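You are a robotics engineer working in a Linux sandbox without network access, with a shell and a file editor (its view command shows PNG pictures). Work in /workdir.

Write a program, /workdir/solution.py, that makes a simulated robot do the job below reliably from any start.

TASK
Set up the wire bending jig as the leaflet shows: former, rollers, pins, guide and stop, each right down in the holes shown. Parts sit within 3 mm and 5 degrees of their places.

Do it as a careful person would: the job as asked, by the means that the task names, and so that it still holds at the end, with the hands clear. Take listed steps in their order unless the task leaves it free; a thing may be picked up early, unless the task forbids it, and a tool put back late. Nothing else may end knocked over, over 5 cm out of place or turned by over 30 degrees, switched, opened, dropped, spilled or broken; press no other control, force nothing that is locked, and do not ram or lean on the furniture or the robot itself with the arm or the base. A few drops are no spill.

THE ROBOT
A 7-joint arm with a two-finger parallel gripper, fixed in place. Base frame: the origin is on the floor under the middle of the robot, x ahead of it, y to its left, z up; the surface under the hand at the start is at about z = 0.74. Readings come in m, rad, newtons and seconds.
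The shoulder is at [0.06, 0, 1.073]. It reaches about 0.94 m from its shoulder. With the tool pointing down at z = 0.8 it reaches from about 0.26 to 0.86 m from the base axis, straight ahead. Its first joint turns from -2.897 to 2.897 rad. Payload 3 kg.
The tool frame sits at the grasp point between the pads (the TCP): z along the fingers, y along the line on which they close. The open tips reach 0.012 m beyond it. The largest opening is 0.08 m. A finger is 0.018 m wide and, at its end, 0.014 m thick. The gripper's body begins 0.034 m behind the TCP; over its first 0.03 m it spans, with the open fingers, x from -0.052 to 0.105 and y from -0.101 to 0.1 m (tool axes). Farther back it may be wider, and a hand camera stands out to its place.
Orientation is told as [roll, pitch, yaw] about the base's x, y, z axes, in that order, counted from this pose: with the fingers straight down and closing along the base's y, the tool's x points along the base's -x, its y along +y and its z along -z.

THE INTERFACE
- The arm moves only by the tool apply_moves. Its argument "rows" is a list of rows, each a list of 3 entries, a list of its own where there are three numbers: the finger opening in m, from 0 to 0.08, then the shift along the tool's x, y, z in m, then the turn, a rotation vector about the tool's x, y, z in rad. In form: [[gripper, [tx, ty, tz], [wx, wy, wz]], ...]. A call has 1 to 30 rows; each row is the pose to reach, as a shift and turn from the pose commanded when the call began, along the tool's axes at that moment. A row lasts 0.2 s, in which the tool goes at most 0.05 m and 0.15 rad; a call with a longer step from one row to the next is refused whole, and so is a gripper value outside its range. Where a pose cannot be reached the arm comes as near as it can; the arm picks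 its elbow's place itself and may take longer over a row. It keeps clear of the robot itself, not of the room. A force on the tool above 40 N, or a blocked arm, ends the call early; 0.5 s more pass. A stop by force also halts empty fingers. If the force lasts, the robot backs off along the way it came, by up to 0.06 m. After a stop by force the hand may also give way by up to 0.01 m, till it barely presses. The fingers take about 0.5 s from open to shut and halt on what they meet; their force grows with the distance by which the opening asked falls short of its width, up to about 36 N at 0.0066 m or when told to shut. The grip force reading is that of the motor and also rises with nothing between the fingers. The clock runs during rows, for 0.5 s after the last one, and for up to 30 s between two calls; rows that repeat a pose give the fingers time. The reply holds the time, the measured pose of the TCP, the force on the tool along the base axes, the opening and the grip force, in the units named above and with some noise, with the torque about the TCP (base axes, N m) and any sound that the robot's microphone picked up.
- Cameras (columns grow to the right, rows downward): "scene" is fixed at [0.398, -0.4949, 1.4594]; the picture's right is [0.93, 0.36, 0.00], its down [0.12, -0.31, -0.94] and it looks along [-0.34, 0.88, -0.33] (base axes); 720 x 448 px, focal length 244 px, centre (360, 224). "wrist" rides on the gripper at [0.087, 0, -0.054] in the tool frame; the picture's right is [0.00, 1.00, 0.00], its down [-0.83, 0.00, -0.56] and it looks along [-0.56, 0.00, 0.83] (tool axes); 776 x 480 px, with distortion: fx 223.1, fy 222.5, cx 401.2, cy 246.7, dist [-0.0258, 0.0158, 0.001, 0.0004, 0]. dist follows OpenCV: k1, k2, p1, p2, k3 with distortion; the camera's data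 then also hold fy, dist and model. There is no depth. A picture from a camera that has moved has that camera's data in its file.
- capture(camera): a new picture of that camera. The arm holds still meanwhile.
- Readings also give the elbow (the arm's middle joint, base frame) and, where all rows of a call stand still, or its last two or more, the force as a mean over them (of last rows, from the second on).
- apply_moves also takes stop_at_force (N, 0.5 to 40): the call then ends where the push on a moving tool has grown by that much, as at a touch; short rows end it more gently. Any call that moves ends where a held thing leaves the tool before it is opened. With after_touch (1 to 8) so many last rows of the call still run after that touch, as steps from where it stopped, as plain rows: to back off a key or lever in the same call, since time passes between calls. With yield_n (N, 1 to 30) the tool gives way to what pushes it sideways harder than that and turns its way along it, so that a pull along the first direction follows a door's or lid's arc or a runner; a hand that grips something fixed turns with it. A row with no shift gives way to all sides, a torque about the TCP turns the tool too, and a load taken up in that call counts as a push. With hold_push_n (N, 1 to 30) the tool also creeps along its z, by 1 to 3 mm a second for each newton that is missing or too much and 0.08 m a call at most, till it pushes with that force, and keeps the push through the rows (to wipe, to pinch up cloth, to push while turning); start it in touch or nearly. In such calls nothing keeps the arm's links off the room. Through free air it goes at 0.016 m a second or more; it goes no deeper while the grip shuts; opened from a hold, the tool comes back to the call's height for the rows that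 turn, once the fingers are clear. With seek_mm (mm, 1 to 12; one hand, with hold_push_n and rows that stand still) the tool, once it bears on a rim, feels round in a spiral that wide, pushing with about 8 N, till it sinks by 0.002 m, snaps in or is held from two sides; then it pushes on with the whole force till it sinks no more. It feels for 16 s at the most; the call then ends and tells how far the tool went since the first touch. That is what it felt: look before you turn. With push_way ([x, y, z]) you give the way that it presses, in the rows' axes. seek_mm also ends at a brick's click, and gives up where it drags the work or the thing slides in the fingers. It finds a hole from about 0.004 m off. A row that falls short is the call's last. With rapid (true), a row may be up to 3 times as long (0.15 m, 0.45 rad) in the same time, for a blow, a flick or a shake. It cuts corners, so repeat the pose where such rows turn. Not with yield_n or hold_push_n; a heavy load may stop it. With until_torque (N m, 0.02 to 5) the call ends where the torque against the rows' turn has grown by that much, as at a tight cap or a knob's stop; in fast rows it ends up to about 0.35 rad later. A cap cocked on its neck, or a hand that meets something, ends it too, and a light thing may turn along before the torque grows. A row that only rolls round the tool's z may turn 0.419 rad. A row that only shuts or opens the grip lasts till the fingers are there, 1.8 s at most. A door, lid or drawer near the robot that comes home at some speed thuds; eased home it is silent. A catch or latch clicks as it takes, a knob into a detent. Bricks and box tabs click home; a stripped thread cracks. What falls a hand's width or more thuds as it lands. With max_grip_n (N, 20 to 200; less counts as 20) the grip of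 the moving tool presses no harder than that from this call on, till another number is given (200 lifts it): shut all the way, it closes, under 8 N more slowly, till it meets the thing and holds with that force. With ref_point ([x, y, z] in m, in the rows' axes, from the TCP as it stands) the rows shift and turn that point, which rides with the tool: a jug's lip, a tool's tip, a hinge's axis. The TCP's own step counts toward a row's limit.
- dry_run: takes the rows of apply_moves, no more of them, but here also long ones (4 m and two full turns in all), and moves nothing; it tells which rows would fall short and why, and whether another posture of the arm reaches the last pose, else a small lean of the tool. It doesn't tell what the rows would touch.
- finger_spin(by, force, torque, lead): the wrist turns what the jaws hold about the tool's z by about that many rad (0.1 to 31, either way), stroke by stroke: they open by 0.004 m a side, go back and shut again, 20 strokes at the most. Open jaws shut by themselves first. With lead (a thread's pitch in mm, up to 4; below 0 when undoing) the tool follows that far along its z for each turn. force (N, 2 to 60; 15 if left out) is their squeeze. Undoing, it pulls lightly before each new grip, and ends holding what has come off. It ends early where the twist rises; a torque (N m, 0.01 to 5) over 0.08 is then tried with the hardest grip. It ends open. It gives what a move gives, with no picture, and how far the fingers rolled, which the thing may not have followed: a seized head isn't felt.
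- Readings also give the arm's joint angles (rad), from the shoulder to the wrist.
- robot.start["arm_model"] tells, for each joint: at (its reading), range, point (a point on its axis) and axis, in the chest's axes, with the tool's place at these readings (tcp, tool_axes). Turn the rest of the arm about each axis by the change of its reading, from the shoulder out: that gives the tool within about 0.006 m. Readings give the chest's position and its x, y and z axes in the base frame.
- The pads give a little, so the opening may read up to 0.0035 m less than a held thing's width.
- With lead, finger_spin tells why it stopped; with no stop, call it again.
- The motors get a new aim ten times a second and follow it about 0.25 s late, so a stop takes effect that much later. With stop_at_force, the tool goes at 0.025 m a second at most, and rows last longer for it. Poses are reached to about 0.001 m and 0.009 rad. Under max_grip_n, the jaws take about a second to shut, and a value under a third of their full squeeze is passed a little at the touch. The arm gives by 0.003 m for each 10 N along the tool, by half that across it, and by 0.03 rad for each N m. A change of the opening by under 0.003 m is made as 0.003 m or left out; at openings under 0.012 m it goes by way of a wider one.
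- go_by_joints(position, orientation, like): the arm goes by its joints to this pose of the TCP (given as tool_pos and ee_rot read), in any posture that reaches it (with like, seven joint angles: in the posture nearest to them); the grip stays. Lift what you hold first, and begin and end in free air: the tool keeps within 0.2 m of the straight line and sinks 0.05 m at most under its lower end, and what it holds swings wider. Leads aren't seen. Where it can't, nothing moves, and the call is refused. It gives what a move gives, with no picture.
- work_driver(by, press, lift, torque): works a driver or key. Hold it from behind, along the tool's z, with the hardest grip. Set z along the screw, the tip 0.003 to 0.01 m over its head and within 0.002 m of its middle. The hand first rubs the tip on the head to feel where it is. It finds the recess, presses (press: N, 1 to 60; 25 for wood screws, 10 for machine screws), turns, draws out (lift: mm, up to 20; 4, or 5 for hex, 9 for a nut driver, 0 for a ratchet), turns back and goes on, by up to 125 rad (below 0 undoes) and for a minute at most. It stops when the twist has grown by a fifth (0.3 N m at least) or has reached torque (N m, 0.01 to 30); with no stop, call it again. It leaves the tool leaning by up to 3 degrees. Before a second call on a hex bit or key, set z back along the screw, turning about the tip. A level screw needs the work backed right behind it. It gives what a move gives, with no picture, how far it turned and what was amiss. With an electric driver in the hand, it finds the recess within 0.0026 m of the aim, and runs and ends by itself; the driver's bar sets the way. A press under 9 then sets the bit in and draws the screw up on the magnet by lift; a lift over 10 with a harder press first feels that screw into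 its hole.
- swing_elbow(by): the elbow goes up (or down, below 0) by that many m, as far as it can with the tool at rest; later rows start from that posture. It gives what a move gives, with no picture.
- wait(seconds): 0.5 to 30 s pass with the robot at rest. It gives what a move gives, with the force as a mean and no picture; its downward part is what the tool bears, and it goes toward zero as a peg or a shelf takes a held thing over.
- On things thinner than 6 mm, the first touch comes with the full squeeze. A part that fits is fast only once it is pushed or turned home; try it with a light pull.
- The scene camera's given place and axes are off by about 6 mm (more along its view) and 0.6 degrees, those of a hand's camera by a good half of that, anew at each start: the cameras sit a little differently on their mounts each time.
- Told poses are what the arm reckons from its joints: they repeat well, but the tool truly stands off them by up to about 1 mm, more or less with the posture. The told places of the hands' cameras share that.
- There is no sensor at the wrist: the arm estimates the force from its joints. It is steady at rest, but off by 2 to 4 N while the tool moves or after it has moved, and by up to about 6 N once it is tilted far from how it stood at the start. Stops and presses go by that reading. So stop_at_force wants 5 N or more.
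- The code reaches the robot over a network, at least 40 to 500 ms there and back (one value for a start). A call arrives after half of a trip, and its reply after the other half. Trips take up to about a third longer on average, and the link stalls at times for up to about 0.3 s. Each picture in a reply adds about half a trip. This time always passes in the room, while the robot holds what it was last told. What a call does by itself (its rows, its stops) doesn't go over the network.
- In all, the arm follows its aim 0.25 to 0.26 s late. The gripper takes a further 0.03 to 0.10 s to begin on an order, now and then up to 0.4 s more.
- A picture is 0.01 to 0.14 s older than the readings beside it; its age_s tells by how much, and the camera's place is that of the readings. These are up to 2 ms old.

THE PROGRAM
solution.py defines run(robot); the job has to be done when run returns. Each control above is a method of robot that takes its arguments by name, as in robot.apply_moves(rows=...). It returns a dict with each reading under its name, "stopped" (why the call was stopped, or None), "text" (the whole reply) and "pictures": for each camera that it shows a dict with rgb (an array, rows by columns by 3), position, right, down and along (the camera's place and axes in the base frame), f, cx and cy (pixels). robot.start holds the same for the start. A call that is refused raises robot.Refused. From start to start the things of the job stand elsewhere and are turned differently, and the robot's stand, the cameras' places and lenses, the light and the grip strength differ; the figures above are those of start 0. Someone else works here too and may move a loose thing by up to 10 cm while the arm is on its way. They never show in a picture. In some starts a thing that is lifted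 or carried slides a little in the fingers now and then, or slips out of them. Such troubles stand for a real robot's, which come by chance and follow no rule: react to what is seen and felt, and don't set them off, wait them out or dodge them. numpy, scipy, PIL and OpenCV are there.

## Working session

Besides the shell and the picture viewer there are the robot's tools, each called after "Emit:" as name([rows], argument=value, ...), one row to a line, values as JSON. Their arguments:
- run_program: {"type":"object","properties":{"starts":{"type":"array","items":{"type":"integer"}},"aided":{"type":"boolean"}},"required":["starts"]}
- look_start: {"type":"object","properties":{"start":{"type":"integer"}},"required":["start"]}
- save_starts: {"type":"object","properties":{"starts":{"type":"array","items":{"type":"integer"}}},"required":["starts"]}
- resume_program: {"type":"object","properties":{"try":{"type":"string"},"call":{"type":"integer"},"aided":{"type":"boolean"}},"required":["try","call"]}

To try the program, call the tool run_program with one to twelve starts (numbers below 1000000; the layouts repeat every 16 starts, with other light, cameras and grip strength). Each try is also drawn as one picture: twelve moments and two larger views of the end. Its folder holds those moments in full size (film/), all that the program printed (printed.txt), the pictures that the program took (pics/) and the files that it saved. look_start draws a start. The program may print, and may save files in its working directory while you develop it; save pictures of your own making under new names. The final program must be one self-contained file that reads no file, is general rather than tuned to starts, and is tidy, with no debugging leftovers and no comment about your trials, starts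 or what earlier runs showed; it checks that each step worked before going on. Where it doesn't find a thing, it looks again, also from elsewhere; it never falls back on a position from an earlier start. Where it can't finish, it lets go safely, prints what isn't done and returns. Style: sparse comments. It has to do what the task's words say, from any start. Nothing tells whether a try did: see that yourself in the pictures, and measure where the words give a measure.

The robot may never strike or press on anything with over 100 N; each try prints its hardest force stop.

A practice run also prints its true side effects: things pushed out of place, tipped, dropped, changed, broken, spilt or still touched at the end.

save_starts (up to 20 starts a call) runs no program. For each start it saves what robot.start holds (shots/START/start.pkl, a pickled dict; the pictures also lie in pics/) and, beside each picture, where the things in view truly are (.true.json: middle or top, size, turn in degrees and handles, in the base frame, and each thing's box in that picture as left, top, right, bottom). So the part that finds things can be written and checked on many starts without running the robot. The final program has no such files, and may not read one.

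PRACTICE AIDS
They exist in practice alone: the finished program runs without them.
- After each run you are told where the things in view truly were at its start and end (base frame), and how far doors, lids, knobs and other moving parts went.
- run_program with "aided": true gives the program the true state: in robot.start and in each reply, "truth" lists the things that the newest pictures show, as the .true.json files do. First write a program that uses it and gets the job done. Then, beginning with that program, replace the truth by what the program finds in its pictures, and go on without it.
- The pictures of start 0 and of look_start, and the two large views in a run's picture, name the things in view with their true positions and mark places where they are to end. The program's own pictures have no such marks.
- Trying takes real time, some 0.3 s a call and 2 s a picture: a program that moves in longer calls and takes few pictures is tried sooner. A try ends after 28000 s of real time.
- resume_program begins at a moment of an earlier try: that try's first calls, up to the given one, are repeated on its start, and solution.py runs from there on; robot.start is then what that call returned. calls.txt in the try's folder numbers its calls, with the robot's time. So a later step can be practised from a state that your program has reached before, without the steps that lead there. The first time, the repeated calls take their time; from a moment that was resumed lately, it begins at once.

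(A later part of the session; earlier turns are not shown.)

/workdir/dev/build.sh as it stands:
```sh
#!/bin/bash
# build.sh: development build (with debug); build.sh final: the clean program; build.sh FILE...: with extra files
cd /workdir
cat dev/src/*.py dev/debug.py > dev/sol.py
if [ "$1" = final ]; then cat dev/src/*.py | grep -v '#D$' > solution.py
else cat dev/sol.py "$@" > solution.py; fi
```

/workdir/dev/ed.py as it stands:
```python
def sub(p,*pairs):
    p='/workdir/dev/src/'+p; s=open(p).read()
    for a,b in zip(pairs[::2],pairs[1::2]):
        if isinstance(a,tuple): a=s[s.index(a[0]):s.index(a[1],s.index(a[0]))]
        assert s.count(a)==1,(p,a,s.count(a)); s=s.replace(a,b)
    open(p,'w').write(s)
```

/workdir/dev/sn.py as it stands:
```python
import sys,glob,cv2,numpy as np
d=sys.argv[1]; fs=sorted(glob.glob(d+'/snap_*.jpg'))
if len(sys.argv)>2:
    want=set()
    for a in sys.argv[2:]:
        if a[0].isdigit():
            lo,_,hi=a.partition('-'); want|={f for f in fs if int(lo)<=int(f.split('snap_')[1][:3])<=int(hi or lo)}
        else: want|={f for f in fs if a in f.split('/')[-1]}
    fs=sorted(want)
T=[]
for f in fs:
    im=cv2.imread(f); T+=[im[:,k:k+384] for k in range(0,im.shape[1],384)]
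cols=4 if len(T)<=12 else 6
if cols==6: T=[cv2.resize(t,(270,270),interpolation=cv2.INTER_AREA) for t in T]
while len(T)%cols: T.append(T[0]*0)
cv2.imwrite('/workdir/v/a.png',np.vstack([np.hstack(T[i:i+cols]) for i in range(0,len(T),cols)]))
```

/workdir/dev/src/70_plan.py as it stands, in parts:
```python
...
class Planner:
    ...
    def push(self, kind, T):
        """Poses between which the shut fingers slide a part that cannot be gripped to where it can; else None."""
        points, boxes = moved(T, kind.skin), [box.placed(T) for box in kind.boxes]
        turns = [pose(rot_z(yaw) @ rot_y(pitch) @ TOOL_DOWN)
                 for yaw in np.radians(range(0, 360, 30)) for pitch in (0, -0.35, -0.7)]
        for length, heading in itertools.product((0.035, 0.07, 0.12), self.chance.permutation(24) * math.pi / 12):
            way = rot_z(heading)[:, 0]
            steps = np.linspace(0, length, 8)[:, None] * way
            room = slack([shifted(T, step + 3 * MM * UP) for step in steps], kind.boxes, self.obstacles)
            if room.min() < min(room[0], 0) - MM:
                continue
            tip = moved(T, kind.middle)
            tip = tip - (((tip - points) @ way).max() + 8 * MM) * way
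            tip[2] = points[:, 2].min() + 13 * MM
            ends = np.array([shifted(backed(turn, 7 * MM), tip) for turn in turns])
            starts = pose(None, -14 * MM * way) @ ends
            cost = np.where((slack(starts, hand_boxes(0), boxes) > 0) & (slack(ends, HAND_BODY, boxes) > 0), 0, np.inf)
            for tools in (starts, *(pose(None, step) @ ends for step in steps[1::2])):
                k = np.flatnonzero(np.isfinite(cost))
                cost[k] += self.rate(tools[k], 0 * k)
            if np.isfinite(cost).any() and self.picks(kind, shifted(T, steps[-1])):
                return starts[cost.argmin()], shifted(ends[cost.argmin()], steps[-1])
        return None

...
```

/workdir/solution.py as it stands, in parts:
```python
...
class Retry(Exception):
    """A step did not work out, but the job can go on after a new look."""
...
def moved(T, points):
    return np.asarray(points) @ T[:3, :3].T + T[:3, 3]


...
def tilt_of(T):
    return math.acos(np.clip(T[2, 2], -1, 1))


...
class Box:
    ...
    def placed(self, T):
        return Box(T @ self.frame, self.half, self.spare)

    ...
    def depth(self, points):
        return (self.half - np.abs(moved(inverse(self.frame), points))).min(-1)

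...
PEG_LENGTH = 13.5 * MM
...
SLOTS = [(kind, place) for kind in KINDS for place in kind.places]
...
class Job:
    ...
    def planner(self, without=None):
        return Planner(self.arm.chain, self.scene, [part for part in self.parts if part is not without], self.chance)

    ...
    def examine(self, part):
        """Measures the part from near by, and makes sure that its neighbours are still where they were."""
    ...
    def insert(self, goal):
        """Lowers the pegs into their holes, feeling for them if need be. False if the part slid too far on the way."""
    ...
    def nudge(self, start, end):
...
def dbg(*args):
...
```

```bash
cd /workdir; cat dev/src/80_job.py
```

```text
# ---------------------------------------------------------------- the job

SLOTS = [(kind, place) for kind in KINDS for place in kind.places]
CRUISE = 1.0
FINGERTIPS = 12 * MM
TOUCH = 8
PUSH = 12
TRIES = 10
SURE_FIT = 0.75
PLATE_VIEWS = [(1.5, 0.25), (0.5, -0.3), (-0.5, -0.3), (-1.5, 0.25)]
SURVEYS = [[(0.42, -0.1), (0.42, 0.2), (0.42, 0.45), (0.42, 0.7),
            (0.68, 0.72), (0.68, 0.55), (0.68, 0.35), (0.68, 0.15), (0.68, -0.1)],
           [(0.55, -0.3), (0.36, -0.3), (0.46, 0.05), (0.4, 0.32), (0.34, 0.58), (0.55, 0.6), (0.55, 0.3), (0.58, 0.05)]]


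def sits(kind, seat, views, blockers):
    """Whether the views show such a part right down in that seat."""
    prior = trust(kind, seat, np.eye(3), seat[:3, 3], (0.15, 0.15, 5), (0.005, 0.005, 0.01))
    T, agree = refine(kind, seat, views, blockers, (5, 3, 3), prior)
    fit = match(kind, T, views, blockers)
    aside, proud = np.linalg.norm(T[:2, 3] - seat[:2, 3]), T[2, 3] - seat[2, 3]
    dbg('sits', kind.name, 'agree %.2f fit %.2f' % (agree, fit), (T[:3, 3] - seat[:3, 3]) * 1000, 'tilt %.1f' % np.degrees(tilt_of(T)))  #D
    snap('sits', kind, T, views)  #D
    return aside < 1.8 * MM and -4 * MM < proud < 1.8 * MM and agree > 0.3 and fit > 0.6


def fit_in_hand(kind, hold, view, downs):
    """The part's pose in the tool, and its fit. downs are the ways, in the tool's axes, along which it may have slid.

    One outline cannot tell depth or pitch, so these are kept as they were."""
    T, pads = view.tool @ hold, moved(view.tool, PAD_MIDDLE * UP)
    downs = np.array(downs) * [1, 0, 1] @ view.tool[:3, :3].T
    prior = trust(kind, T, T[:3, :3], pads, (0.1, 0.1, 0.1), (0.002, 0.002, 0.02 if kind is FORMER else 0.002), 1.5 * MM * downs)
    rated = []
    for sag in (0, 3, 6, 9, 12):
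        seen, agree = refine(kind, shifted(T, sag * MM * downs.mean(0)), [view], [], (5, 3, 3), prior)
        fit = match(kind, seen, [view], [])
        rated.append((agree + 2 * fit - 25 * apart(seen, T)[0], seen, fit))
    _, seen, fit = max(rated, key=lambda entry: entry[0])
    dbg('  hand', 'score %.2f fit %.2f' % (_, fit), (seen[:3, 3] - T[:3, 3]) @ view.tool[:3, :3] * 1000, rotvec(T[:3, :3].T @ seen[:3, :3]), 'width %.1f' % (view.opening * 1000))  #D
    snap('hand', kind, seen, [view])  #D
    return inverse(view.tool) @ seen, fit


class Job:
    def __init__(self, robot):
        self.arm = Arm(robot)
        self.chance = np.random.default_rng(0)
        self.plate = self.scene = None
        self.parts = []
        self.seated = [None] * len(SLOTS)
        self.carried = self.grip = None
        self.failed_picks = []
        self.surveyed = self.inspected = False

    @property
    def loose(self):
        return [part for part in self.parts if part not in self.seated]

    def seat(self, slot):
        return self.plate @ SLOTS[slot][1]

    def planner(self, without=None):
        return Planner(self.arm.chain, self.scene, [part for part in self.parts if part is not without], self.chance)

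    def blockers(self, without):
        return self.scene.blockers + [box for part in self.parts if part is not without for box in part.boxes]

    # ---- going places

    def go(self, goal, roughly=False, **options):
        reason = self.arm.go(goal, **options)
        if reason and not (roughly and reason == FELL_SHORT):
            raise Retry(reason)

    def travel(self, goal):
        """Goes round all that is known to stand in the way."""
        arm, boxes = self.arm, hand_boxes(self.arm.width)
        if self.carried:
            boxes = boxes + [Box(self.grip.hold @ box.frame, box.half, 8 * MM) for box in self.carried.kind.boxes]
        for _ in range(3):
            arm.raise_elbow()
            way = self.planner(self.carried).route(arm.aim, arm.joints, goal, boxes)
            if way is None:
                dbg('no way', goal[:3, 3], goal[:3, 2], arm.joints)  #D
                raise Retry("there is no clear way")
            way = thinned(arm.aim, way, (20 if self.carried else 35) * MM)
            for stretch in np.array_split(way, math.ceil(len(way) / 16)):
                reason = arm.follow(stretch)
                if reason:
                    break
                arm.raise_elbow()
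            if reason != FELL_SHORT:
                break
        if reason:
            raise Retry(reason)

    def cruise(self, x, y):
        """Goes to a spot high over the bench, with the hand down and open."""
        arm, goal = self.arm, pose(TOOL_DOWN, [*unit(np.array([x, y])) * np.clip(math.hypot(x, y), 0.45, 0.78), CRUISE])
        below = CRUISE - arm.aim[2, 3]
        if below > 10 * MM and self.scene:
            self.travel(goal)
        elif below > 10 * MM:
            self.go(shifted(arm.aim, below * UP), roughly=True)
        self.go(goal, roughly=True, step=45 * MM, opening=WIDEST)
        arm.raise_elbow()

    # ---- looking

    def meet_plate(self):
        """Finds the plate, and learns the camera's true place and colours from it."""
        arm = self.arm
        plate = find_plate(arm.look())
        for y in (-0.1, 0.25, -0.45, 0.55):
            if plate is None:
                self.cruise(0.5, y)
                plate = find_plate(arm.look())
        if plate is None:
            raise Retry("the plate is not to be seen")
        self.cruise(*plate[:2, 3])
        views, guesses = [], []
        for yaw, pitch in PLATE_VIEWS:
            self.go(viewpoint(arm.mount.told, plate[:3, 3], 0.21, yaw, pitch, 0.35), step=40 * MM)
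            views.append(arm.look())
            guess = find_plate(views[-1])
            plate = plate if guess is None else guess
            guesses.append(plate)
        dbg('found', plate[:3, 3] * 1000, [(T[:2, 3] * 1000).round().tolist() for T in guesses])  #D
        plate = calibrate(views, guesses, arm.mount, plate[2, 3], 50 * MM)
        learn_colours(views, plate, arm.mount)
        dbg('plate', plate[:3, 3] * 1000, arm.mount.error * 1000)  #D
        self.plate = calibrate(views, [plate] * len(views), arm.mount, self.feel_height(plate), 0.05 * MM)
        dbg('plate', self.plate[:3, 3] * 1000, arm.mount.error * 1000)  #D

    def feel_height(self, plate):
        """The height of the plate's top, by a light touch of the fingertips."""
        spot = pose(TOOL_DOWN, moved(plate, [PITCH / 2, PITCH / 2, FINGERTIPS]))
        self.go(shifted(spot, 50 * MM * UP), opening=0.015)
        self.go(shifted(spot, 10 * MM * UP), step=10 * MM)
        touched = self.arm.shift(-20 * MM * UP, 1.2 * MM, stop_at_force=TOUCH)
        height = self.arm.tool[2, 3] - FINGERTIPS
        self.go(shifted(spot, 60 * MM * UP))
        if not touched or abs(height - plate[2, 3]) > 7 * MM:
            raise Retry("the plate is not where it was seen")
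        return height

    def lacks(self, kind):
        return sum(part.kind is kind for part in self.parts) < len(kind.places)

    def is_new(self, found):
        return self.lacks(found.kind) and all(np.linalg.norm(part.centre - found.centre) > 12 * MM for part in self.parts)

    def survey(self):
        """Maps the bench and finds the parts that are not yet seated, from more places if some are missing."""
        views = []
        for spots in SURVEYS:
            for x, y in spots:
                self.cruise(x, self.plate[1, 3] + y)
                views.append(self.arm.look())
            self.scene, self.parts = Scene(self.plate, views), [part for part in self.seated if part]
            kinds = [kind for kind in KINDS if self.lacks(kind)]
            found = find_parts(self.scene, views, kinds) if kinds else []
            for part, fit in found:
                if fit > SURE_FIT and self.is_new(part):
                    self.parts.append(part)
            self.scene.find_things(self.parts)
            for part, _ in found:
                if self.is_new(part) and self.confirms(part):
                    self.parts.append(part)
                    self.scene.find_things(self.parts)
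            dbg('survey', [(p.kind.name, p.centre.round(3).tolist(), round(np.degrees(tilt_of(p.T)))) for p in self.loose])  #D
            DEBUG.get('hook', lambda *a: None)(self, found)  #D
            if len(self.parts) == len(SLOTS):
                break
        self.surveyed = True

    def confirms(self, part):
        """Whether a doubtful sighting turns out to be that part when seen from near by."""
        try:
            self.measure(part, 0.7)
        except Retry:
            return False
        return self.is_new(part)

    def look_round(self, point):
        views = []
        for tool in self.planner().viewpoints(point, self.arm.mount.told, self.arm.joints):
            self.travel(tool)
            if self.arm.opening < WIDEST:
                self.arm.grip(WIDEST)
            views.append(self.arm.look())
        if len(views) < 2:
            raise Retry("there is no room to look from")
        return views

    def measure(self, part, least_fit):
        views = self.look_round(part.centre)
        T, fit = locate(part.kind, part.centre, views, self.blockers(part), self.scene, [part.T])
        dbg('examine', part.kind.name, 'fit %.2f' % fit, T is not None and (T[:3, 3] * 1000, 'tilt %.1f' % np.degrees(tilt_of(T))))  #D
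        T is None or snap('examine', part.kind, T, views)  #D
        if fit < least_fit:
            raise Retry(f"the {part.kind.name} is not where it was")
        part.T = T
        return views

    def examine(self, part):
        """Measures the part from near by, and makes sure that its neighbours are still where they were."""
        views = self.measure(part, 0.6)
        for other in self.loose:
            foreseen, found, _ = np.sum([overlap(other.kind, other.T, view, self.blockers(other)) for view in views], 0)
            if foreseen > 300 and found < 0.4 * foreseen:
                dbg('other', other.kind.name, foreseen, found)  #D
                snap('other', other.kind, other.T, views)  #D
                raise Retry(f"a {other.kind.name} is not where it was")
        self.book(part, views)

    def book(self, part, views):
        """Notes the part as seated if it is seen to sit in a free place of its kind."""
        for slot, (kind, _) in enumerate(SLOTS):
            near = kind is part.kind and not self.seated[slot] and apart(part.T, self.seat(slot))[0] < 7 * MM
            if near and sits(kind, self.seat(slot), views, self.blockers(part)):
                part.T, self.seated[slot] = self.seat(slot), part

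    def look_in_hand(self):
        kind, view = self.carried.kind, self.arm.look()
        hold, fit = fit_in_hand(kind, self.grip.hold, view, [-self.grip.tool[2, :3], -view.tool[2, :3]])
        if fit < 0.45:
            raise Retry(f"the {kind.name} is not in the fingers as it should be")
        self.grip = self.grip._replace(hold=hold, tool=view.tool)
        return view

    def inspect(self):
        """Looks the seated parts over, and counts as loose any that is not right down in its place."""
        views = [view for along in (-50, 60) for view in self.look_round(moved(self.plate, np.array([along, 0, 15]) * MM))]
        for slot, part in enumerate(self.seated):
            if part and not sits(part.kind, self.seat(slot), views, self.blockers(part)):
                self.seated[slot] = None
        self.inspected = True

    # ---- handling

    def take(self, part, pick):
        arm, kind = self.arm, part.kind
        arm.grip(pick.opening)
        self.failed_picks.append(pick.tool)
        self.inspected = False
        self.travel(backed(pick.tool, BACK_OFF))
        view, way_out = arm.look(), arm.aim
        prior = trust(kind, part.T, np.eye(3), part.centre, (0.25, 0.25, 0.1), (0.003, 0.003, 0.005))
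        T, agree = refine(kind, part.T, [view], self.blockers(part), (4, 3, 3), prior)
        fit = match(kind, T, [view], self.blockers(part))
        dbg('last look', 'agree %.2f fit %.2f' % (agree, fit), (T[:3, 3] - part.T[:3, 3]) * 1000)  #D
        snap('last', kind, T, [view])  #D
        if fit < 0.5 or apart(T, part.T)[0] > 3 * MM:
            raise Retry(f"the {kind.name} is not where it was")
        tool = shifted(pick.tool, moved(T, kind.middle) - part.centre)
        reason = arm.go(tool, 4 * MM, stop_at_force=TOUCH) or arm.trim(tool)
        hold = squared(inverse(arm.tool) @ T, pick.handle)
        reason = reason or arm.grip(0)
        dbg('closed', reason, 'width %.1f/%.1f' % (arm.width * 1000, pick.handle.width), arm.reading['grasp_force'], arm.reading['ft_force'], (arm.tool[:3, 3] - tool[:3, 3]) * 1000)  #D
        if reason or abs(arm.width / MM - pick.handle.width + 0.5) > 3:
            arm.grip(pick.opening)
            arm.go(way_out, 8 * MM)
            raise Retry(reason or f"the fingers did not shut well on the {kind.name}")
        self.failed_picks.pop()
        self.carried, self.grip = part, pick._replace(cost=0.0, hold=hold)
        self.go(shifted(arm.aim, BACK_OFF * UP), step=5 * MM)
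        self.look_in_hand()

    def insert(self, goal):
        """Lowers the pegs into their holes, feeling for them if need be. False if the part slid too far on the way."""
        arm, kind, planned = self.arm, self.carried.kind, goal @ inverse(self.grip.hold)
        self.travel(shifted(planned, (PEG_LENGTH + 45 * MM) * UP))
        self.go(shifted(planned, (PEG_LENGTH + 16 * MM) * UP), step=6 * MM)
        view = self.look_in_hand()
        goal = kind.nearest_alike(goal, planned @ self.grip.hold)
        told = view.frame
        align(view, self.plate)
        tool = told @ inverse(view.frame) @ goal @ inverse(self.grip.hold)
        if np.greater(apart(tool, planned), (3 * MM, 0.05)).any():
            self.go(shifted(arm.aim, 25 * MM * UP), step=5 * MM)
            return False
        for height in (8 * MM, 4 * MM):
            arm.trim(shifted(tool, (PEG_LENGTH + height) * UP))
            dbg('trim', (arm.tool[:3, 3] - tool[:3, 3]) * 1000, rotvec(arm.tool[:3, :3] @ tool[:3, :3].T))  #D
        reason = arm.shift(-(PEG_LENGTH + 12 * MM) * UP, 1.5 * MM, stop_at_force=PUSH)
        first = arm.tool[2, 3]
        dbg('insert', kind.name, reason and reason[:30], (arm.tool[:3, 3] - tool[:3, 3]) * 1000, arm.reading['ft_force'])  #D
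        if first - tool[2, 3] > 2 * MM:
            arm.follow([arm.aim] * 4, hold_push_n=PUSH, seek_mm=4, push_way=(-UP @ arm.aim[:3, :3]).tolist())
            dbg('SEEK', (arm.tool[:3, 3] - tool[:3, 3]) * 1000, arm.reading['ft_force'], arm.reading['stopped'])  #D
        if arm.tool[2, 3] > max(tool[2, 3] + 6 * MM, first - 4 * MM):
            self.go(shifted(arm.aim, 25 * MM * UP), roughly=True, step=5 * MM)
            self.look_in_hand()
            raise Retry(f"the {kind.name} does not go into its holes")
        return True

    def lay_down(self, goal):
        tool = goal @ inverse(self.grip.hold)
        self.travel(shifted(tool, BACK_OFF * UP))
        self.arm.go(shifted(tool, -3 * MM * UP), 2.5 * MM, stop_at_force=6)
        dbg('laid', (self.arm.tool[:3, 3] - tool[:3, 3]) * 1000, self.arm.reading['ft_force'])  #D
        return True

    def release(self):
        arm = self.arm
        self.carried.T = arm.tool @ self.grip.hold
        self.carried = None
        arm.grip(arm.width + RELEASE_PLAY)
        self.go(backed(arm.aim, BACK_OFF), roughly=True, step=8 * MM)

    def deliver(self, way, seat):
        """Sets the part down as planned, or elsewhere if that no longer suits the way it lies in the fingers."""
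        kind, planner = self.carried.kind, self.planner(self.carried)
        for _ in range(3):
            goal = kind.nearest_alike(way.goal, way.goal @ inverse(way.pick.hold) @ self.grip.hold)
            tool, opening = goal @ inverse(self.grip.hold), self.arm.width + RELEASE_PLAY
            if np.isinf(planner.rate(tool[None], np.array([opening]), 2.5 * MM)[0]):
                way = planner.transfer(kind, [self.grip], seat)
                dbg('replan', way and (way.cost, way.goal[:3, 3]))  #D
                if not way:
                    break
                goal = way.goal
            if self.insert(goal) if way.seats else self.lay_down(goal):
                return self.release()
        raise Retry(f"the {kind.name} does not go into its place")

    def nudge(self, start, end):
        arm = self.arm
        arm.grip(0)
        self.travel(backed(start, BACK_OFF))
        if not arm.go(start, 4 * MM, stop_at_force=TOUCH):
            arm.go(end, 4 * MM, stop_at_force=TOUCH)
        dbg('nudged', (arm.tool[:3, 3] - end[:3, 3]) * 1000, arm.reading['stopped'])  #D
        self.go(backed(arm.aim, BACK_OFF), roughly=True, step=8 * MM)

    def advance(self, slot, tries):
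        """Brings a part into that place or a step nearer to it, or clears away one that lies there."""
        kind, seat = SLOTS[slot][0], self.seat(slot)
        spares = [part for part in self.loose if part.kind is kind]
        if not spares:
            raise Retry(f"no {kind.name} is to be seen")
        part = min(spares, key=lambda part: np.linalg.norm(part.centre - seat[:3, 3]))
        for other in self.loose:
            if other is not part and slack(seat, kind.boxes, other.boxes)[0] < -3 * MM:
                part, kind, seat = other, other.kind, None
                break
        self.examine(part)
        if part in self.seated:
            return
        planner = self.planner(part)
        for source in (planner.picks, planner.askew_picks, planner.askew_picks):
            picks = [pick for pick in source(kind, part.T)
                     if all(np.greater(apart(pick.tool, tool), (5 * MM, 0.2)).any() for tool in self.failed_picks)]
            way = planner.transfer(kind, picks, seat, tries * REGRIP_COST)
            if way:
                dbg('PLAN', kind.name, source.__name__, 'cost %.2f' % way.cost, tuple(way.pick.handle), 'z', way.pick.tool[:3, 2], 'goal', way.goal[:3, 3], 'tilt %.0f' % np.degrees(tilt_of(way.goal)), way.seats, 'z', (way.goal @ inverse(way.pick.hold))[:3, 2])  #D
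                self.take(part, way.pick)
                self.deliver(way, seat)
                return self.book(part, [self.arm.look()])
        self.failed_picks = []
        push = planner.push(kind, part.T)
        if push:
            self.nudge(*push)
        raise Retry(f"the {kind.name} could not be gripped where it lay")

    def empty_hand(self):
        """Leaves a part that is still held on the open bench, or failing that on what is under it."""
        arm = self.arm
        if self.carried and arm.width < 8 * MM:
            self.carried = None
            arm.shift(30 * MM * UP)
        if self.carried:
            way = self.planner(self.carried).transfer(self.carried.kind, [self.grip], None)
            try:
                if not way:
                    raise Retry("there is no room on the bench")
                self.lay_down(way.goal)
            except Retry:
                arm.shift((self.scene.level - arm.aim[2, 3]) * UP, 2.5 * MM, stop_at_force=6)
            self.release()

    def attempt(self, step, done):
        """Takes the step till it is done, with a new look at the bench after each setback."""
        for tries in range(1, TRIES + 1):
            if done():
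                break
            if self.arm.reading['t'] > DEBUG.get('limit', 2400): return  #D
            try:
                self.empty_hand()
                if self.plate is not None and not self.surveyed:
                    self.survey()
                step(tries)
            except (Retry, self.arm.robot.Refused) as trouble:
                print(f"Looking again: {str(trouble)[:70]}")
                dbg('RETRY', trouble)  #D
                self.surveyed = False

    def work(self):
        self.attempt(lambda _: self.meet_plate(), lambda: self.plate is not None)
        for _ in range(0 if self.plate is None else 3):
            for slot in range(len(SLOTS)):
                self.attempt(functools.partial(self.advance, slot), lambda: self.seated[slot])
            self.attempt(lambda _: self.inspect(), lambda: self.inspected)

    def finish(self):
        """Leaves the hand empty and clear of everything, and tells what is not done."""
        try:
            self.empty_hand()
            self.cruise(0.45, self.arm.aim[1, 3])
        except Retry as trouble:
            print(f"Could not park the arm: {trouble}")
        missing = [kind.name for (kind, _), part in zip(SLOTS, self.seated) if not part]
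        print(f"Not done: {', '.join(missing)}" if missing else "The jig is set up.")


def run(robot):
    job = Job(robot)
    DEBUG['job'] = job  #D
    try:
        job.work()
    finally:
        job.finish()
```

```bash
cd /workdir; cat dev/debug.py; cat dev/x2.py; cat dev/lg.sh; ls runs/019_start52; grep -h "survey" runs/019_start*/printed.txt | cut -c1-420 | head -30
```

```text
np.set_printoptions(precision=3, suppress=True, linewidth=200)
import time
DEBUG = {'n': 0, 'file': None, 't0': time.time()}


def dbg(*args):
    job = DEBUG.get('job')
    if job is None:
        return
    if DEBUG['file'] is None:
        DEBUG['file'] = open('debug.txt', 'w')
    print('%6.1f %4.0f %4.0f' % (job.arm.reading['t'], time.process_time(), time.time() - DEBUG['t0']), *args, file=DEBUG['file'], flush=True)


def snap(name, kind, T, views, S=3, half=64):
    if 'job' not in DEBUG:
        return
    ims = []
    for v in views:
        c = v.project(moved(T, kind.middle)); lo = np.rint(c - half).astype(int)
        im = cv2.warpAffine(v.rgb[..., ::-1], np.float32([[S, 0, -lo[0] * S], [0, S, -lo[1] * S]]), (2 * half * S, 2 * half * S), flags=cv2.INTER_CUBIC)
        im = (255 * (im / 255.) ** 0.7).astype(np.uint8)
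        for piece, _, uv in outlines(kind, T, v):
            cv2.polylines(im, [np.rint((uv - lo) * S * 16).astype(np.int32)], True, (255, 255, 255) if piece.colour != 'steel' else (255, 255, 0), 1, cv2.LINE_AA, 4)
        cv2.putText(im, '%s %.0f' % (name, DEBUG['job'].arm.reading['t']), (4, 16), 0, 0.55, (0, 255, 255), 1)
        ims.append(im)
    DEBUG['n'] += 1
    cv2.imwrite('snap_%03d_%s.jpg' % (DEBUG['n'], name), np.hstack(ims))
    import pickle
    m = views[0].mount
    pickle.dump(dict(kind=kind.name, T=T, mount=dict(told=m.told, grey=m.grey, bench=m.bench, error=m.error), plate=DEBUG['job'].plate,
                     views=[dict(png=cv2.imencode('.png', v.rgb)[1], told=v.told, opening=v.opening, focal=v.focal, centre=v.centre, dist=v.dist) for v in views]),
                open('snap_%03d_%s.pkl' % (DEBUG['n'], name), 'wb'))


def hook(job, found):
    del DEBUG['hook']
    cone = Part(ROLLER, pose(None, job.plate[:3, 3] + [-0.08, -0.1975, -PLATE_THICKNESS]))
    for part in [cone] + [p for p, f in found if p not in job.parts and np.linalg.norm(p.centre - cone.centre) > 0.04
                          and all(np.linalg.norm(q.centre - p.centre) > 0.03 for q in job.parts)]:
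        dbg('FALSE', part.kind.name, part.centre)
        try:
            job.measure(part, 0)
        except Retry as e:
            dbg('  ', e)


DEBUG['hook'] = hook
#!/bin/bash
# lg.sh RUN FROM TO [grep -v pattern]
awk -v a=$2 -v b=$3 '$1>=a && $1<=b {$2="";$3=""; print}' runs/$1/debug.txt | grep -vE "elbow|trim|align${4:+|$4}" | sed -E 's/np.float64//g; s/array//g; s/stopped in row/row/; s/the commanded pose is now the measured one//; s/ +/ /g; s/\[ /[/g' | cut -c1-${W:-170}
calls.txt
debug.txt
film
film.png
pics
printed.txt
snap_001_examine.jpg
snap_001_examine.pkl
snap_002_last.jpg
snap_002_last.pkl
snap_003_hand.jpg
snap_003_hand.pkl
snap_004_hand.jpg
snap_004_hand.pkl
snap_005_sits.jpg
snap_005_sits.pkl
snap_006_examine.jpg
snap_006_examine.pkl
snap_007_last.jpg
snap_007_last.pkl
snap_008_hand.jpg
snap_008_hand.pkl
snap_009_hand.jpg
snap_009_hand.pkl
snap_010_sits.jpg
snap_010_sits.pkl
snap_011_examine.jpg
snap_011_examine.pkl
snap_012_last.jpg
snap_012_last.pkl
snap_013_hand.jpg
snap_013_hand.pkl
snap_014_examine.jpg
snap_014_examine.pkl
snap_015_last.jpg
snap_015_last.pkl
snap_016_hand.jpg
snap_016_hand.pkl
snap_017_examine.jpg
snap_017_examine.pkl
snap_018_last.jpg
snap_018_last.pkl
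snap_019_hand.jpg
snap_019_hand.pkl
snap_020_examine.jpg
snap_020_examine.pkl
snap_021_last.jpg
snap_021_last.pkl
snap_022_hand.jpg
snap_022_hand.pkl
snap_023_examine.jpg
snap_023_examine.pkl
snap_024_last.jpg
snap_024_last.pkl
snap_025_hand.jpg
snap_025_hand.pkl
snap_026_examine.jpg
snap_026_examine.pkl
snap_027_last.jpg
snap_027_last.pkl
snap_028_hand.jpg
snap_028_hand.pkl
snap_029_hand.jpg
snap_029_hand.pkl
snap_030_sits.jpg
snap_030_sits.pkl
snap_031_examine.jpg
snap_031_examine.pkl
snap_032_last.jpg
snap_032_last.pkl
snap_033_hand.jpg
snap_033_hand.pkl
snap_034_hand.jpg
snap_034_hand.pkl
snap_035_examine.jpg
snap_035_examine.pkl
snap_036_sits.jpg
snap_036_sits.pkl
snap_037_examine.jpg
snap_037_examine.pkl
snap_038_last.jpg
snap_038_last.pkl
snap_039_hand.jpg
snap_039_hand.pkl
snap_040_hand.jpg
snap_040_hand.pkl
snap_041_sits.jpg
snap_041_sits.pkl
snap_042_examine.jpg
snap_042_examine.pkl
snap_043_last.jpg
snap_043_last.pkl
snap_044_hand.jpg
snap_044_hand.pkl
snap_045_hand.jpg
snap_045_hand.pkl
snap_046_sits.jpg
snap_046_sits.pkl
snap_047_examine.jpg
snap_047_examine.pkl
snap_048_last.jpg
snap_048_last.pkl
snap_049_hand.jpg
snap_049_hand.pkl
snap_050_hand.jpg
snap_050_hand.pkl
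snap_051_sits.jpg
snap_051_sits.pkl
snap_052_sits.jpg
snap_052_sits.pkl
snap_053_sits.jpg
snap_053_sits.pkl
snap_054_sits.jpg
snap_054_sits.pkl
snap_055_sits.jpg
snap_055_sits.pkl
snap_056_sits.jpg
snap_056_sits.pkl
snap_057_sits.jpg
snap_057_sits.pkl
snap_058_sits.jpg
snap_058_sits.pkl
solution.py
```

View /workdir/start0/pics/000_scene.png

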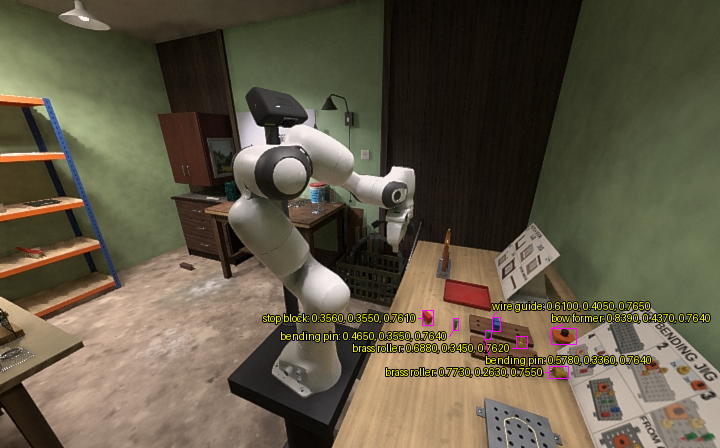

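```bash
cd /workdir; python - <<'E'
import sys; sys.path.insert(0,'dev')
from ed import sub
sub('70_plan.py', '''        points, boxes = moved(T, kind.skin), [box.placed(T) for box in kind.boxes]
''', '''        points, boxes = moved(T, kind.skin), [box.placed(T) for box in kind.boxes]
        if any(block.depth(points).max() > PEG_LENGTH / 2 for block in self.scene.blocks):
            return None
''')
E
cat > dev/x3.py <<'E'


_advance = Job.advance
NUDGED = set()


def advance(self, slot, tries):
    if slot not in NUDGED:
        NUDGED.add(slot)
        kind, seat = SLOTS[slot][0], self.seat(slot)
        part = min([p for p in self.loose if p.kind is kind], key=lambda part: np.linalg.norm(part.centre - seat[:3, 3]))
        self.examine(part)
        push = self.planner(part).push(kind, part.T)
        dbg('FORCED', kind.name, part.centre, 'tilt %.0f' % np.degrees(tilt_of(part.T)), push and (push[0][:3, 3], push[1][:3, 3], push[0][:3, 2]))
        if push:
            self.nudge(*push)
            raise Retry('forced nudge')
    return _advance(self, slot, tries)


Job.advance = advance
E
bash dev/build.sh dev/x3.py; python -c "import ast;ast.parse(open('solution.py').read())"
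```

```text
(no output)
```

Emit:
run_program(starts=[0,4])

```text
start 0: the program ran to its end; ended at 1178 s after 599 calls; force stops 0; side effects: none; picture: runs/020_start0/film.png
truly, at the start (base frame, m): bow former middle [0.839, 0.437, 0.764], turned 88.0 degrees; brass roller middle [0.773, 0.263, 0.755], turned 94.0 degrees; brass roller middle [0.688, 0.345, 0.762], turned -140.0 degrees; bending pin middle [0.465, 0.355, 0.764], turned 145.0 degrees; bending pin middle [0.578, 0.336, 0.764], turned -151.0 degrees; wire guide middle [0.61, 0.405, 0.765], turned -90.0 degrees; stop block middle [0.356, 0.355, 0.761], turned 134.0 degrees
truly, at the end (base frame, m): bow former middle [0.625, 0.029, 0.77], turned -90.0 degrees; brass roller middle [0.675, -0.013, 0.77], turned 126.0 degrees; brass roller middle [0.575, -0.013, 0.77], turned 137.0 degrees; bending pin middle [0.6, -0.063, 0.77], turned -152.0 degrees; bending pin middle [0.65, -0.063, 0.77], turned 155.0 degrees; wire guide middle [0.663, -0.113, 0.767], turned 180.0 degrees; stop block middle [0.588, -0.138, 0.767], turned 0.0 degrees; feeder cone middle [0.545, -0.235, 0.757], turned -90.0 degrees; mesh tube middle [0.655, -0.235, 0.795], turned -90.0 degrees
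Looking again: the former is not in the fingers as it should be
Looking again: forced nudge
Looking again: forced nudge
Looking again: forced nudge
Looking again: stopped in row 10: the held thing left the tool; the commanded pose is
The jig is set up.

start 4: the program ran to its end; ended at 2466 s after 1349 calls; force stops 0; side effects: none; picture: runs/020_start4/film.png
truly, at the start (base frame, m): bow former middle [0.785, 0.36, 0.768], turned -90.0 degrees; brass roller middle [0.847, 0.249, 0.764], turned 86.0 degrees; brass roller middle [0.766, 0.296, 0.761], turned -21.0 degrees; bending pin middle [0.673, 0.299, 0.758], turned 33.0 degrees; bending pin middle [0.665, 0.208, 0.768], turned -90.0 degrees; wire guide middle [0.718, 0.426, 0.761], turned 152.0 degrees; stop block middle [0.511, 0.257, 0.761], turned -154.0 degrees; feeder cone middle [0.645, -0.285, 0.757], turned -90.0 degrees; mesh tube middle [0.755, -0.285, 0.795], turned -90.0 degrees
truly, at the end (base frame, m): bow former middle [0.725, -0.021, 0.77], turned -90.0 degrees; brass roller middle [0.775, -0.063, 0.77], turned 63.0 degrees; brass roller middle [0.675, -0.063, 0.77], turned -118.0 degrees; bending pin middle [0.7, -0.113, 0.77], turned -60.0 degrees; bending pin middle [0.75, -0.113, 0.77], turned -132.0 degrees; wire guide middle [0.735, 0.453, 0.75], turned 155.0 degrees; stop block middle [0.688, -0.188, 0.767], turned -180.0 degrees; wing nut middle [0.495, 0.701, 0.937], turned -90.0 degrees; scrap tray middle [0.61, 0.555, 0.752], turned -90.0 degrees; door rail middle [0.495, 0.79, 0.916], turned -90.0 degrees; rusty mesh middle [0.495, 0.79, 0.84], turned -90.0 degrees; hutch door frame middle [0.486, 0.79, 0.841], turned -90.0 degrees
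Looking again: forced nudge
Looking again: the guide could not be gripped where it lay
Looking again: the guide could not be gripped where it lay
Looking again: the guide could not be gripped where it lay
Looking again: the guide could not be gripped where it lay
Looking again: the guide could not be gripped where it lay
Looking again: the guide could not be gripped where it lay
Looking again: the guide could not be gripped where it lay
Looking again: the guide could not be gripped where it lay
Looking again: the guide could not be gripped where it lay
Looking again: forced nudge
Looking again: the guide could not be gripped where it lay
Looking again: the guide could not be gripped where it lay
Looking again: the guide could not be gripped where it lay
Looking again: the guide could not be gripped where it lay
Looking again: the guide could not be gripped where it lay
Looking again: the guide could not be gripped where it lay
Looking again: the guide could not be gripped where it lay
Looking again: the guide could not be gripped where it lay
Looking again: the guide could not be gripped where it lay
Looking again: the guide could not be gripped where it lay
Looking again: the guide could not be gripped where it lay
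Looking again: the guide could not be gripped where it lay
Looking again: the guide could not be gripped where it lay
Looking again: the guide could not be gripped where it lay
Looking again: the guide could not be gripped where it lay
Looking again: the guide could not be gripped where it lay
Not done: guide
```

```bash
cd /workdir; grep -hE "FORCED|nudged" runs/020_start0/debug.txt runs/020_start4/debug.txt | sed -E 's/array//g; s/ +/ /g' | cut -c1-220; echo; W=220 dev/lg.sh 020_start4 300 700 "sight" | head -50; ls runs/020_start4 | grep jpg | sed -n 25,40p
```

```text
 78.7 11 111 FORCED former [0.84 0.438 0.76 ] tilt 0 None
 236.9 30 338 FORCED roller [0.78 0.264 0.755] tilt 90 (([0.777, 0.227, 0.759]), ([0.777, 0.276, 0.759]), ([ 0.343, 0. , -0.939]))
 254.6 30 354 nudged [-1.311 -0.023 -0.271] None
 431.6 42 570 FORCED roller [0.687 0.349 0.768] tilt 30 None
 509.7 47 661 FORCED pin [0.577 0.337 0.77 ] tilt 0 None
 587.7 54 754 FORCED pin [0.464 0.355 0.77 ] tilt 0 (([0.492, 0.363, 0.76 ]), ([0.445, 0.35 , 0.76 ]), ([ 0., 0., -1.]))
 607.0 54 769 nudged [ 0.618 0.09 -0.938] None
 838.9 71 1039 FORCED guide [0.609 0.406 0.772] tilt 0 None
 935.7 77 1166 FORCED stop [0.355 0.355 0.768] tilt 0 (([0.333, 0.395, 0.76 ]), ([0.357, 0.352, 0.76 ]), ([ 0., 0., -1.]))
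 951.5 77 1178 nudged [-0.488 -0.255 1.469] None
 88.9 11 124 FORCED former [0.784 0.36 0.765] tilt 0 None
 166.6 18 244 FORCED roller [0.846 0.249 0.772] tilt 0 None
 236.8 23 342 FORCED roller [0.764 0.3 0.767] tilt 39 None
 326.4 28 466 FORCED pin [0.664 0.208 0.775] tilt 0 None
 407.2 34 559 FORCED pin [0.672 0.303 0.763] tilt 49 None
 487.3 39 652 FORCED guide [0.717 0.426 0.768] tilt 0 (([0.674, 0.412, 0.76 ]), ([0.722, 0.425, 0.76 ]), ([ 0. , 0.343, -0.939]))
 501.1 39 663 nudged [-1.867 0.121 -1.008] None
1193.7 135 1513 FORCED stop [0.51 0.256 0.768] tilt 0 (([0.553, 0.245, 0.76 ]), ([0.506, 0.258, 0.76 ]), ([ 0., 0., -1.]))
1213.0 135 1526 nudged [ 0.098 -0.173 0.005] None

302.6 sits roller agree 0.71 fit 0.86 [0.031 0.131 0.128] tilt 0.1
326.4 examine pin fit 0.98 (([663.758, 207.977, 757.847]), 'tilt 0.0')
326.4 FORCED pin [0.664 0.208 0.775] tilt 0 None
341.8 examine pin fit 0.98 (([663.776, 207.954, 757.793]), 'tilt 0.0')
341.8 PLAN pin picks cost 0.11 (0, 25, 0, None, 14.6, 0.1) z [-0. -0. -1.] goal [0.749 -0.113 0.76 ] tilt 0 True z [0. 0. -1.]
351.1 last look agree 0.93 fit 0.97 [0.06 -0.281 -0.025]
357.7 closed None width 14.3/14.6 23.3 [-1.1, -0.7, -0.1] [0.468 -0.154 -0.368]
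360.4 hand score 2.51 fit 0.95 [-0.031 -0.04 -0.292] [-0. -0. 0.] width 14.3
370.6 hand score 2.62 fit 0.97 [-0.019 0.007 0.067] [-0. -0. -0.] width 14.3
377.9 off ((0.007606569818803169), (0.00425621536003846)) row 18: the force on the tool
377.9 insert pin row 18: the force o [0.014 -0.466 -0.371] [-1.5, -0.6, 0.6]
381.8 sits pin agree 0.86 fit 0.97 [0.043 0.053 -0.81 ] tilt 0.1
407.2 examine pin fit 0.99 (([671.958, 290.424, 752.195]), 'tilt 48.7')
407.2 FORCED pin [0.672 0.303 0.763] tilt 49 None
424.0 examine pin fit 0.99 (([672.01 , 290.412, 752.111]), 'tilt 48.8')
424.0 PLAN pin picks cost 0.91 (0, 25, 0, None, 14.6, 0.1) z [0.001 -0.404 -0.915] goal [0.699 -0.113 0.76 ] tilt 0 True z [0.408 -0.11 -0.906]
430.4 last look agree 0.95 fit 0.98 [0.269 -0.158 -0.021]
436.8 closed None width 14.3/14.6 23.2 [-0.1, -0.3, 1.2] [-0.532 0.852 -0.451]
439.6 hand score 2.29 fit 0.98 [0.177 -0.032 -0.457] [-0. -0. -0.] width 14.3
453.5 hand score 2.42 fit 0.90 [-1.234 -0.023 2.772] [-0. -0. 0.] width 14.3
460.6 off ((0.006599729718938065), (0.0038062324296688206)) row 17: the force on the tool
460.6 insert pin row 17: the force o [0.5 0.326 -0.692] [-1.8, -0.5, 1.4]
464.9 sits pin agree 0.73 fit 0.87 [0.061 0.113 -0.145] tilt 0.1
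487.3 examine guide fit 0.92 (([717.222, 425.815, 753.432]), 'tilt 0.0')
487.3 FORCED guide [0.717 0.426 0.768] tilt 0 (([0.674, 0.412, 0.76 ]), ([0.722, 0.425, 0.76 ]), ([0. , 0.343, -0.939]))
501.1 nudged [-1.867 0.121 -1.008] None
503.1 RETRY forced nudge
520.1 lag ((0.002695182106482845), (0.0053851640334035)) [0.702 0.613 0.449 1.438 -0.279 1.157 1.19 ] t: 520.1 tool_pos: [0.418, 0.6124, 0.9982] ee_rot: [-0.005, 0.0, 0.002] ft_force: [-0.5, -0.6, 0.3] torque: [-0.01, -0
528.2 lag ((0.0028832303098217027), (0.0028284268890438886)) [0.585 0.646 0.086 1.318 -0.058 1.183 0.674] t: 528.2 tool_pos: [0.6426, 0.4396, 0.999] ee_rot: [-0.002, 0.0, 0.002] ft_force: [-0.6, -0.2, 0.6] torque: [-0.1,
529.9 off ((0.002846625692336311), (0.0028284268890438886)) None
555.8 examine guide fit 0.88 (([730.657, 446.546, 752.884]), 'tilt 97.2')
555.8 survey [('stop', [0.51, 0.256, 0.768], 0), ('guide', [0.737, 0.459, 0.751], 97)]
572.5 examine guide fit 0.90 (([730.632, 446.639, 750.103]), 'tilt 90.0')
572.5 RETRY the guide could not be gripped where it lay
623.3 examine guide fit 0.90 (([730.521, 446.537, 749.639]), 'tilt 90.0')
623.3 survey [('stop', [0.51, 0.256, 0.768], 0), ('guide', [0.737, 0.459, 0.75], 90)]
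633.9 examine guide fit 0.91 (([730.841, 446.079, 749.898]), 'tilt 90.0')
633.9 RETRY the guide could not be gripped where it lay
687.1 examine guide fit 0.90 (([730.613, 446.707, 752.89 ]), 'tilt 97.5')
687.1 survey [('stop', [0.51, 0.256, 0.768], 0), ('guide', [0.737, 0.459, 0.751], 98)]
snap_025_hand.jpg
snap_026_sits.jpg
snap_027_examine.jpg
snap_028_examine.jpg
snap_029_last.jpg
snap_030_hand.jpg
snap_031_hand.jpg
snap_032_sits.jpg
snap_033_examine.jpg
snap_034_examine.jpg
snap_035_examine.jpg
snap_036_examine.jpg
snap_037_examine.jpg
snap_038_examine.jpg
snap_039_examine.jpg
snap_040_examine.jpg
```

View /workdir/runs/020_start4/film.png

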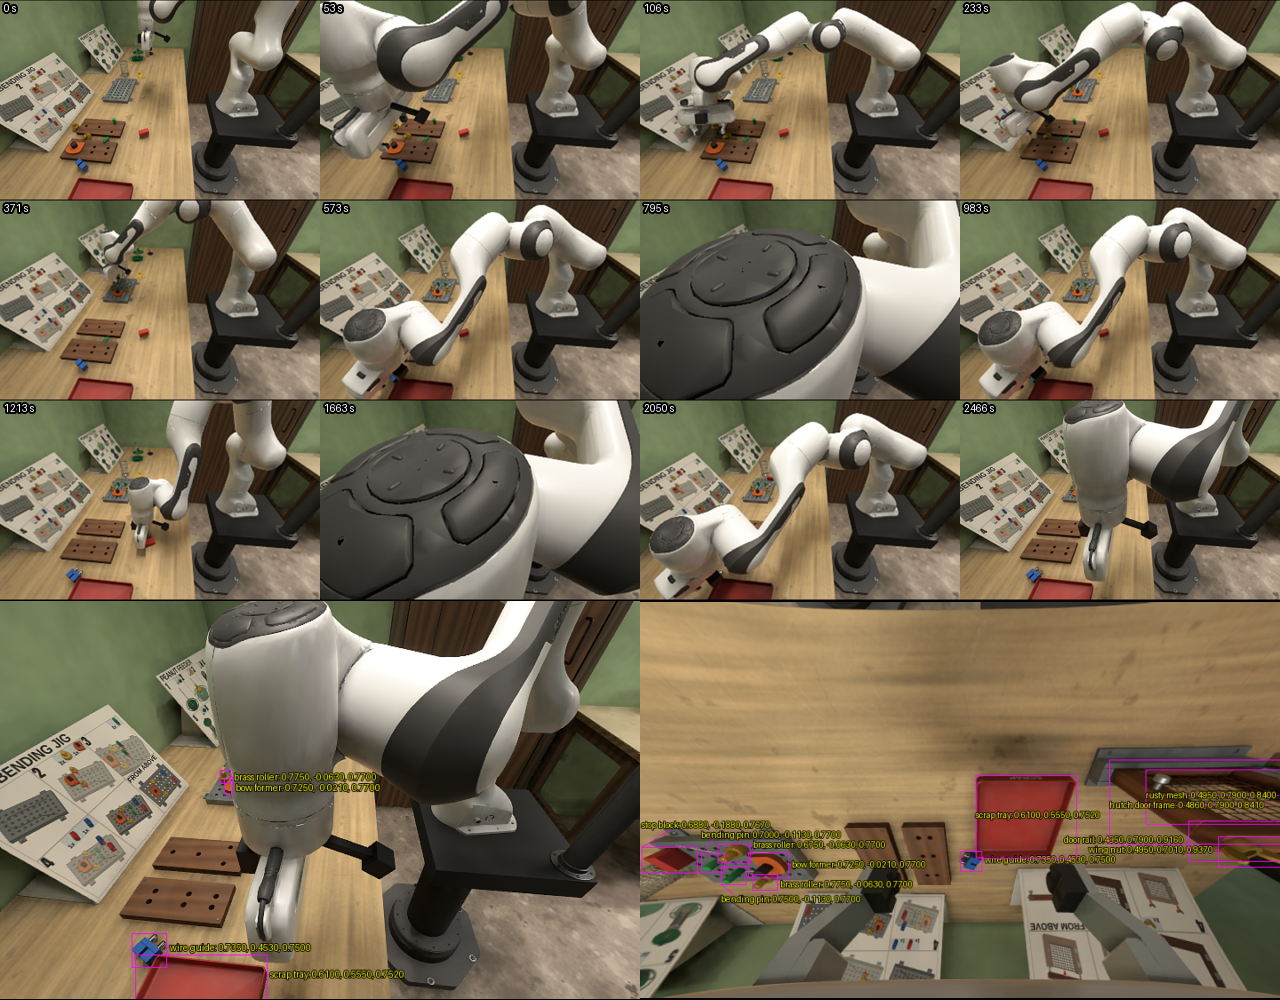

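```bash
cd /workdir; cat dev/rp.py; ls dev; cat dev/w7.py | head -70; python dev/sn.py runs/020_start4 35-38
```

```text
# replay helpers for a run folder
from data import *
import json,re,sol
class Run:
    def __init__(s,name):
        s.dir='runs/'+name; s.files=sorted(glob.glob(s.dir+'/pics/*_wrist.png'),key=lambda f:int(f.split('/')[-1].split('_')[0]))[1:]
        s.times=[float(l.split()[1]) for l in open(s.dir+'/calls.txt') if 'capture' in l]
        sn=pickle.load(open(sorted(glob.glob(s.dir+'/snap_*.pkl'))[0],'rb')); m=sn['mount']
        s.mount=Mount(m['told']); s.mount.grey,s.mount.bench=m['grey'],m['bench']; s.mount.settle(m['error']); s.plate=sn['plate']
    def view(s,k,mount=None,opening=0.08):
        p=json.load(open(s.files[k][:-3]+'json')); p['rgb']=cv2.imread(s.files[k])[...,::-1]
        return View(p,mount or s.mount,opening)
    def between(s,a,b,**kw): return [s.view(k,**kw) for k,t in enumerate(s.times) if a<=t<=b]
    def snap(s,n):
        sn=pickle.load(open(glob.glob(s.dir+'/snap_%03d_*.pkl'%n)[0],'rb')); vs=[]
        for v in sn['views']:
            T=v['told']; p=dict(rgb=cv2.imdecode(v['png'],1),right=T[:3,0],down=T[:3,1],along=T[:3,2],position=T[:3,3],f=v['focal'][0],fy=v['focal'][1],cx=v['centre'][0],cy=v['centre'][1],dist=v['dist'])
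            vs.append(View(p,s.mount,v['opening']))
        return [k for k in KINDS if k.name==sn['kind']][0],sn['T'],vs
base.py
build.sh
cache_16.pkl
cache_17.pkl
cache_18.pkl
cache_19.pkl
cache_20.pkl
cache_21.pkl
cache_22.pkl
cache_23.pkl
cache_24.pkl
cache_25.pkl
cache_26.pkl
cache_27.pkl
cache_28.pkl
cache_29.pkl
cache_30.pkl
cache_31.pkl
cam0.py
data.py
debug.py
dims.py
ed.py
handgrid.py
lg.sh
mon.sh
mos.py
poses.pkl
r1.py
r2.py
r3.py
rp.py
run_collect.py
sn.py
sol.py
src
t1.py
t10.py
t11.py
t12.py
t13.py
t14.py
t15.py
t16.py
t17.py
t18.py
t19.py
t2.py
t20.py
t21.py
t22.py
t23.py
t24.py
t25.py
t26.py
t27.py
t28.py
t3.py
t4.py
t4.txt
t5.py
t6.py
t7.py
t8.py
t9.py
t_cal.py
u1.py
u2.py
u3.py
u4.py
u5.py
u6.py
w1.py
w10.py
w11.py
w12.py
w13.py
w2.py
w3.py
w4.py
w5.py
w6.py
w7.py
w8.py
w9.py
x1.py
x2.py
x3.py
from t16 import *
def cases():
    last=None
    for f in sorted(glob.glob('/tmp/fails_*.pkl')):
        for s,slot,T in pickle.load(open(f,'rb')):
            if s!=last:
                D=load(s); vs=D['views']['survey']+D['views']['cal']; sc=Scene(D['plate'],vs); ch=Chain(D['start'])
                base=[Part(KN[t['name']],poses[s,k]) for k,t in enumerate(D['parts'])]; sc.find_things(base); last=s
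            kind=SLOTS[slot][0]
            others=[Part(k,D['plate']@pl) for k,pl in SLOTS[:slot]]+[p for p in base if KINDS.index(p.kind)>KINDS.index(kind)]
            yield s,D,sc,Planner(ch,sc,others,np.random.default_rng(0)),kind,T,D['plate']@SLOTS[slot][1]
if __name__=='__main__':
  for s,D,sc,pl,kind,T,seat in cases():
    c=moved(T,kind.middle)
    near={n:'%.0f'%(1000*min([max(-b.depth(moved(T,kind.skin)).max(),0) for b in B]+[1])) for n,B in dict(plate=sc.blocks[:1],rack=sc.blocks[1:],leaf=sc.leaflets,thing=sc.things,part=[b for p in pl.others for b in p.boxes]).items()}
    P=pl.picks(kind,T); A=pl.askew_picks(kind,T)
    print(s,kind.name,'t%.0f'%np.degrees(tilt_of(T)),'r %.2f'%np.hypot(*c[:2]),(c-D['plate'][:3,3]),{k:v for k,v in near.items() if int(v)<70},'picks',len(P),len(A),'down ok',pl.chain.solve(pose(TOOL_DOWN,c))[1][0],flush=True)
```

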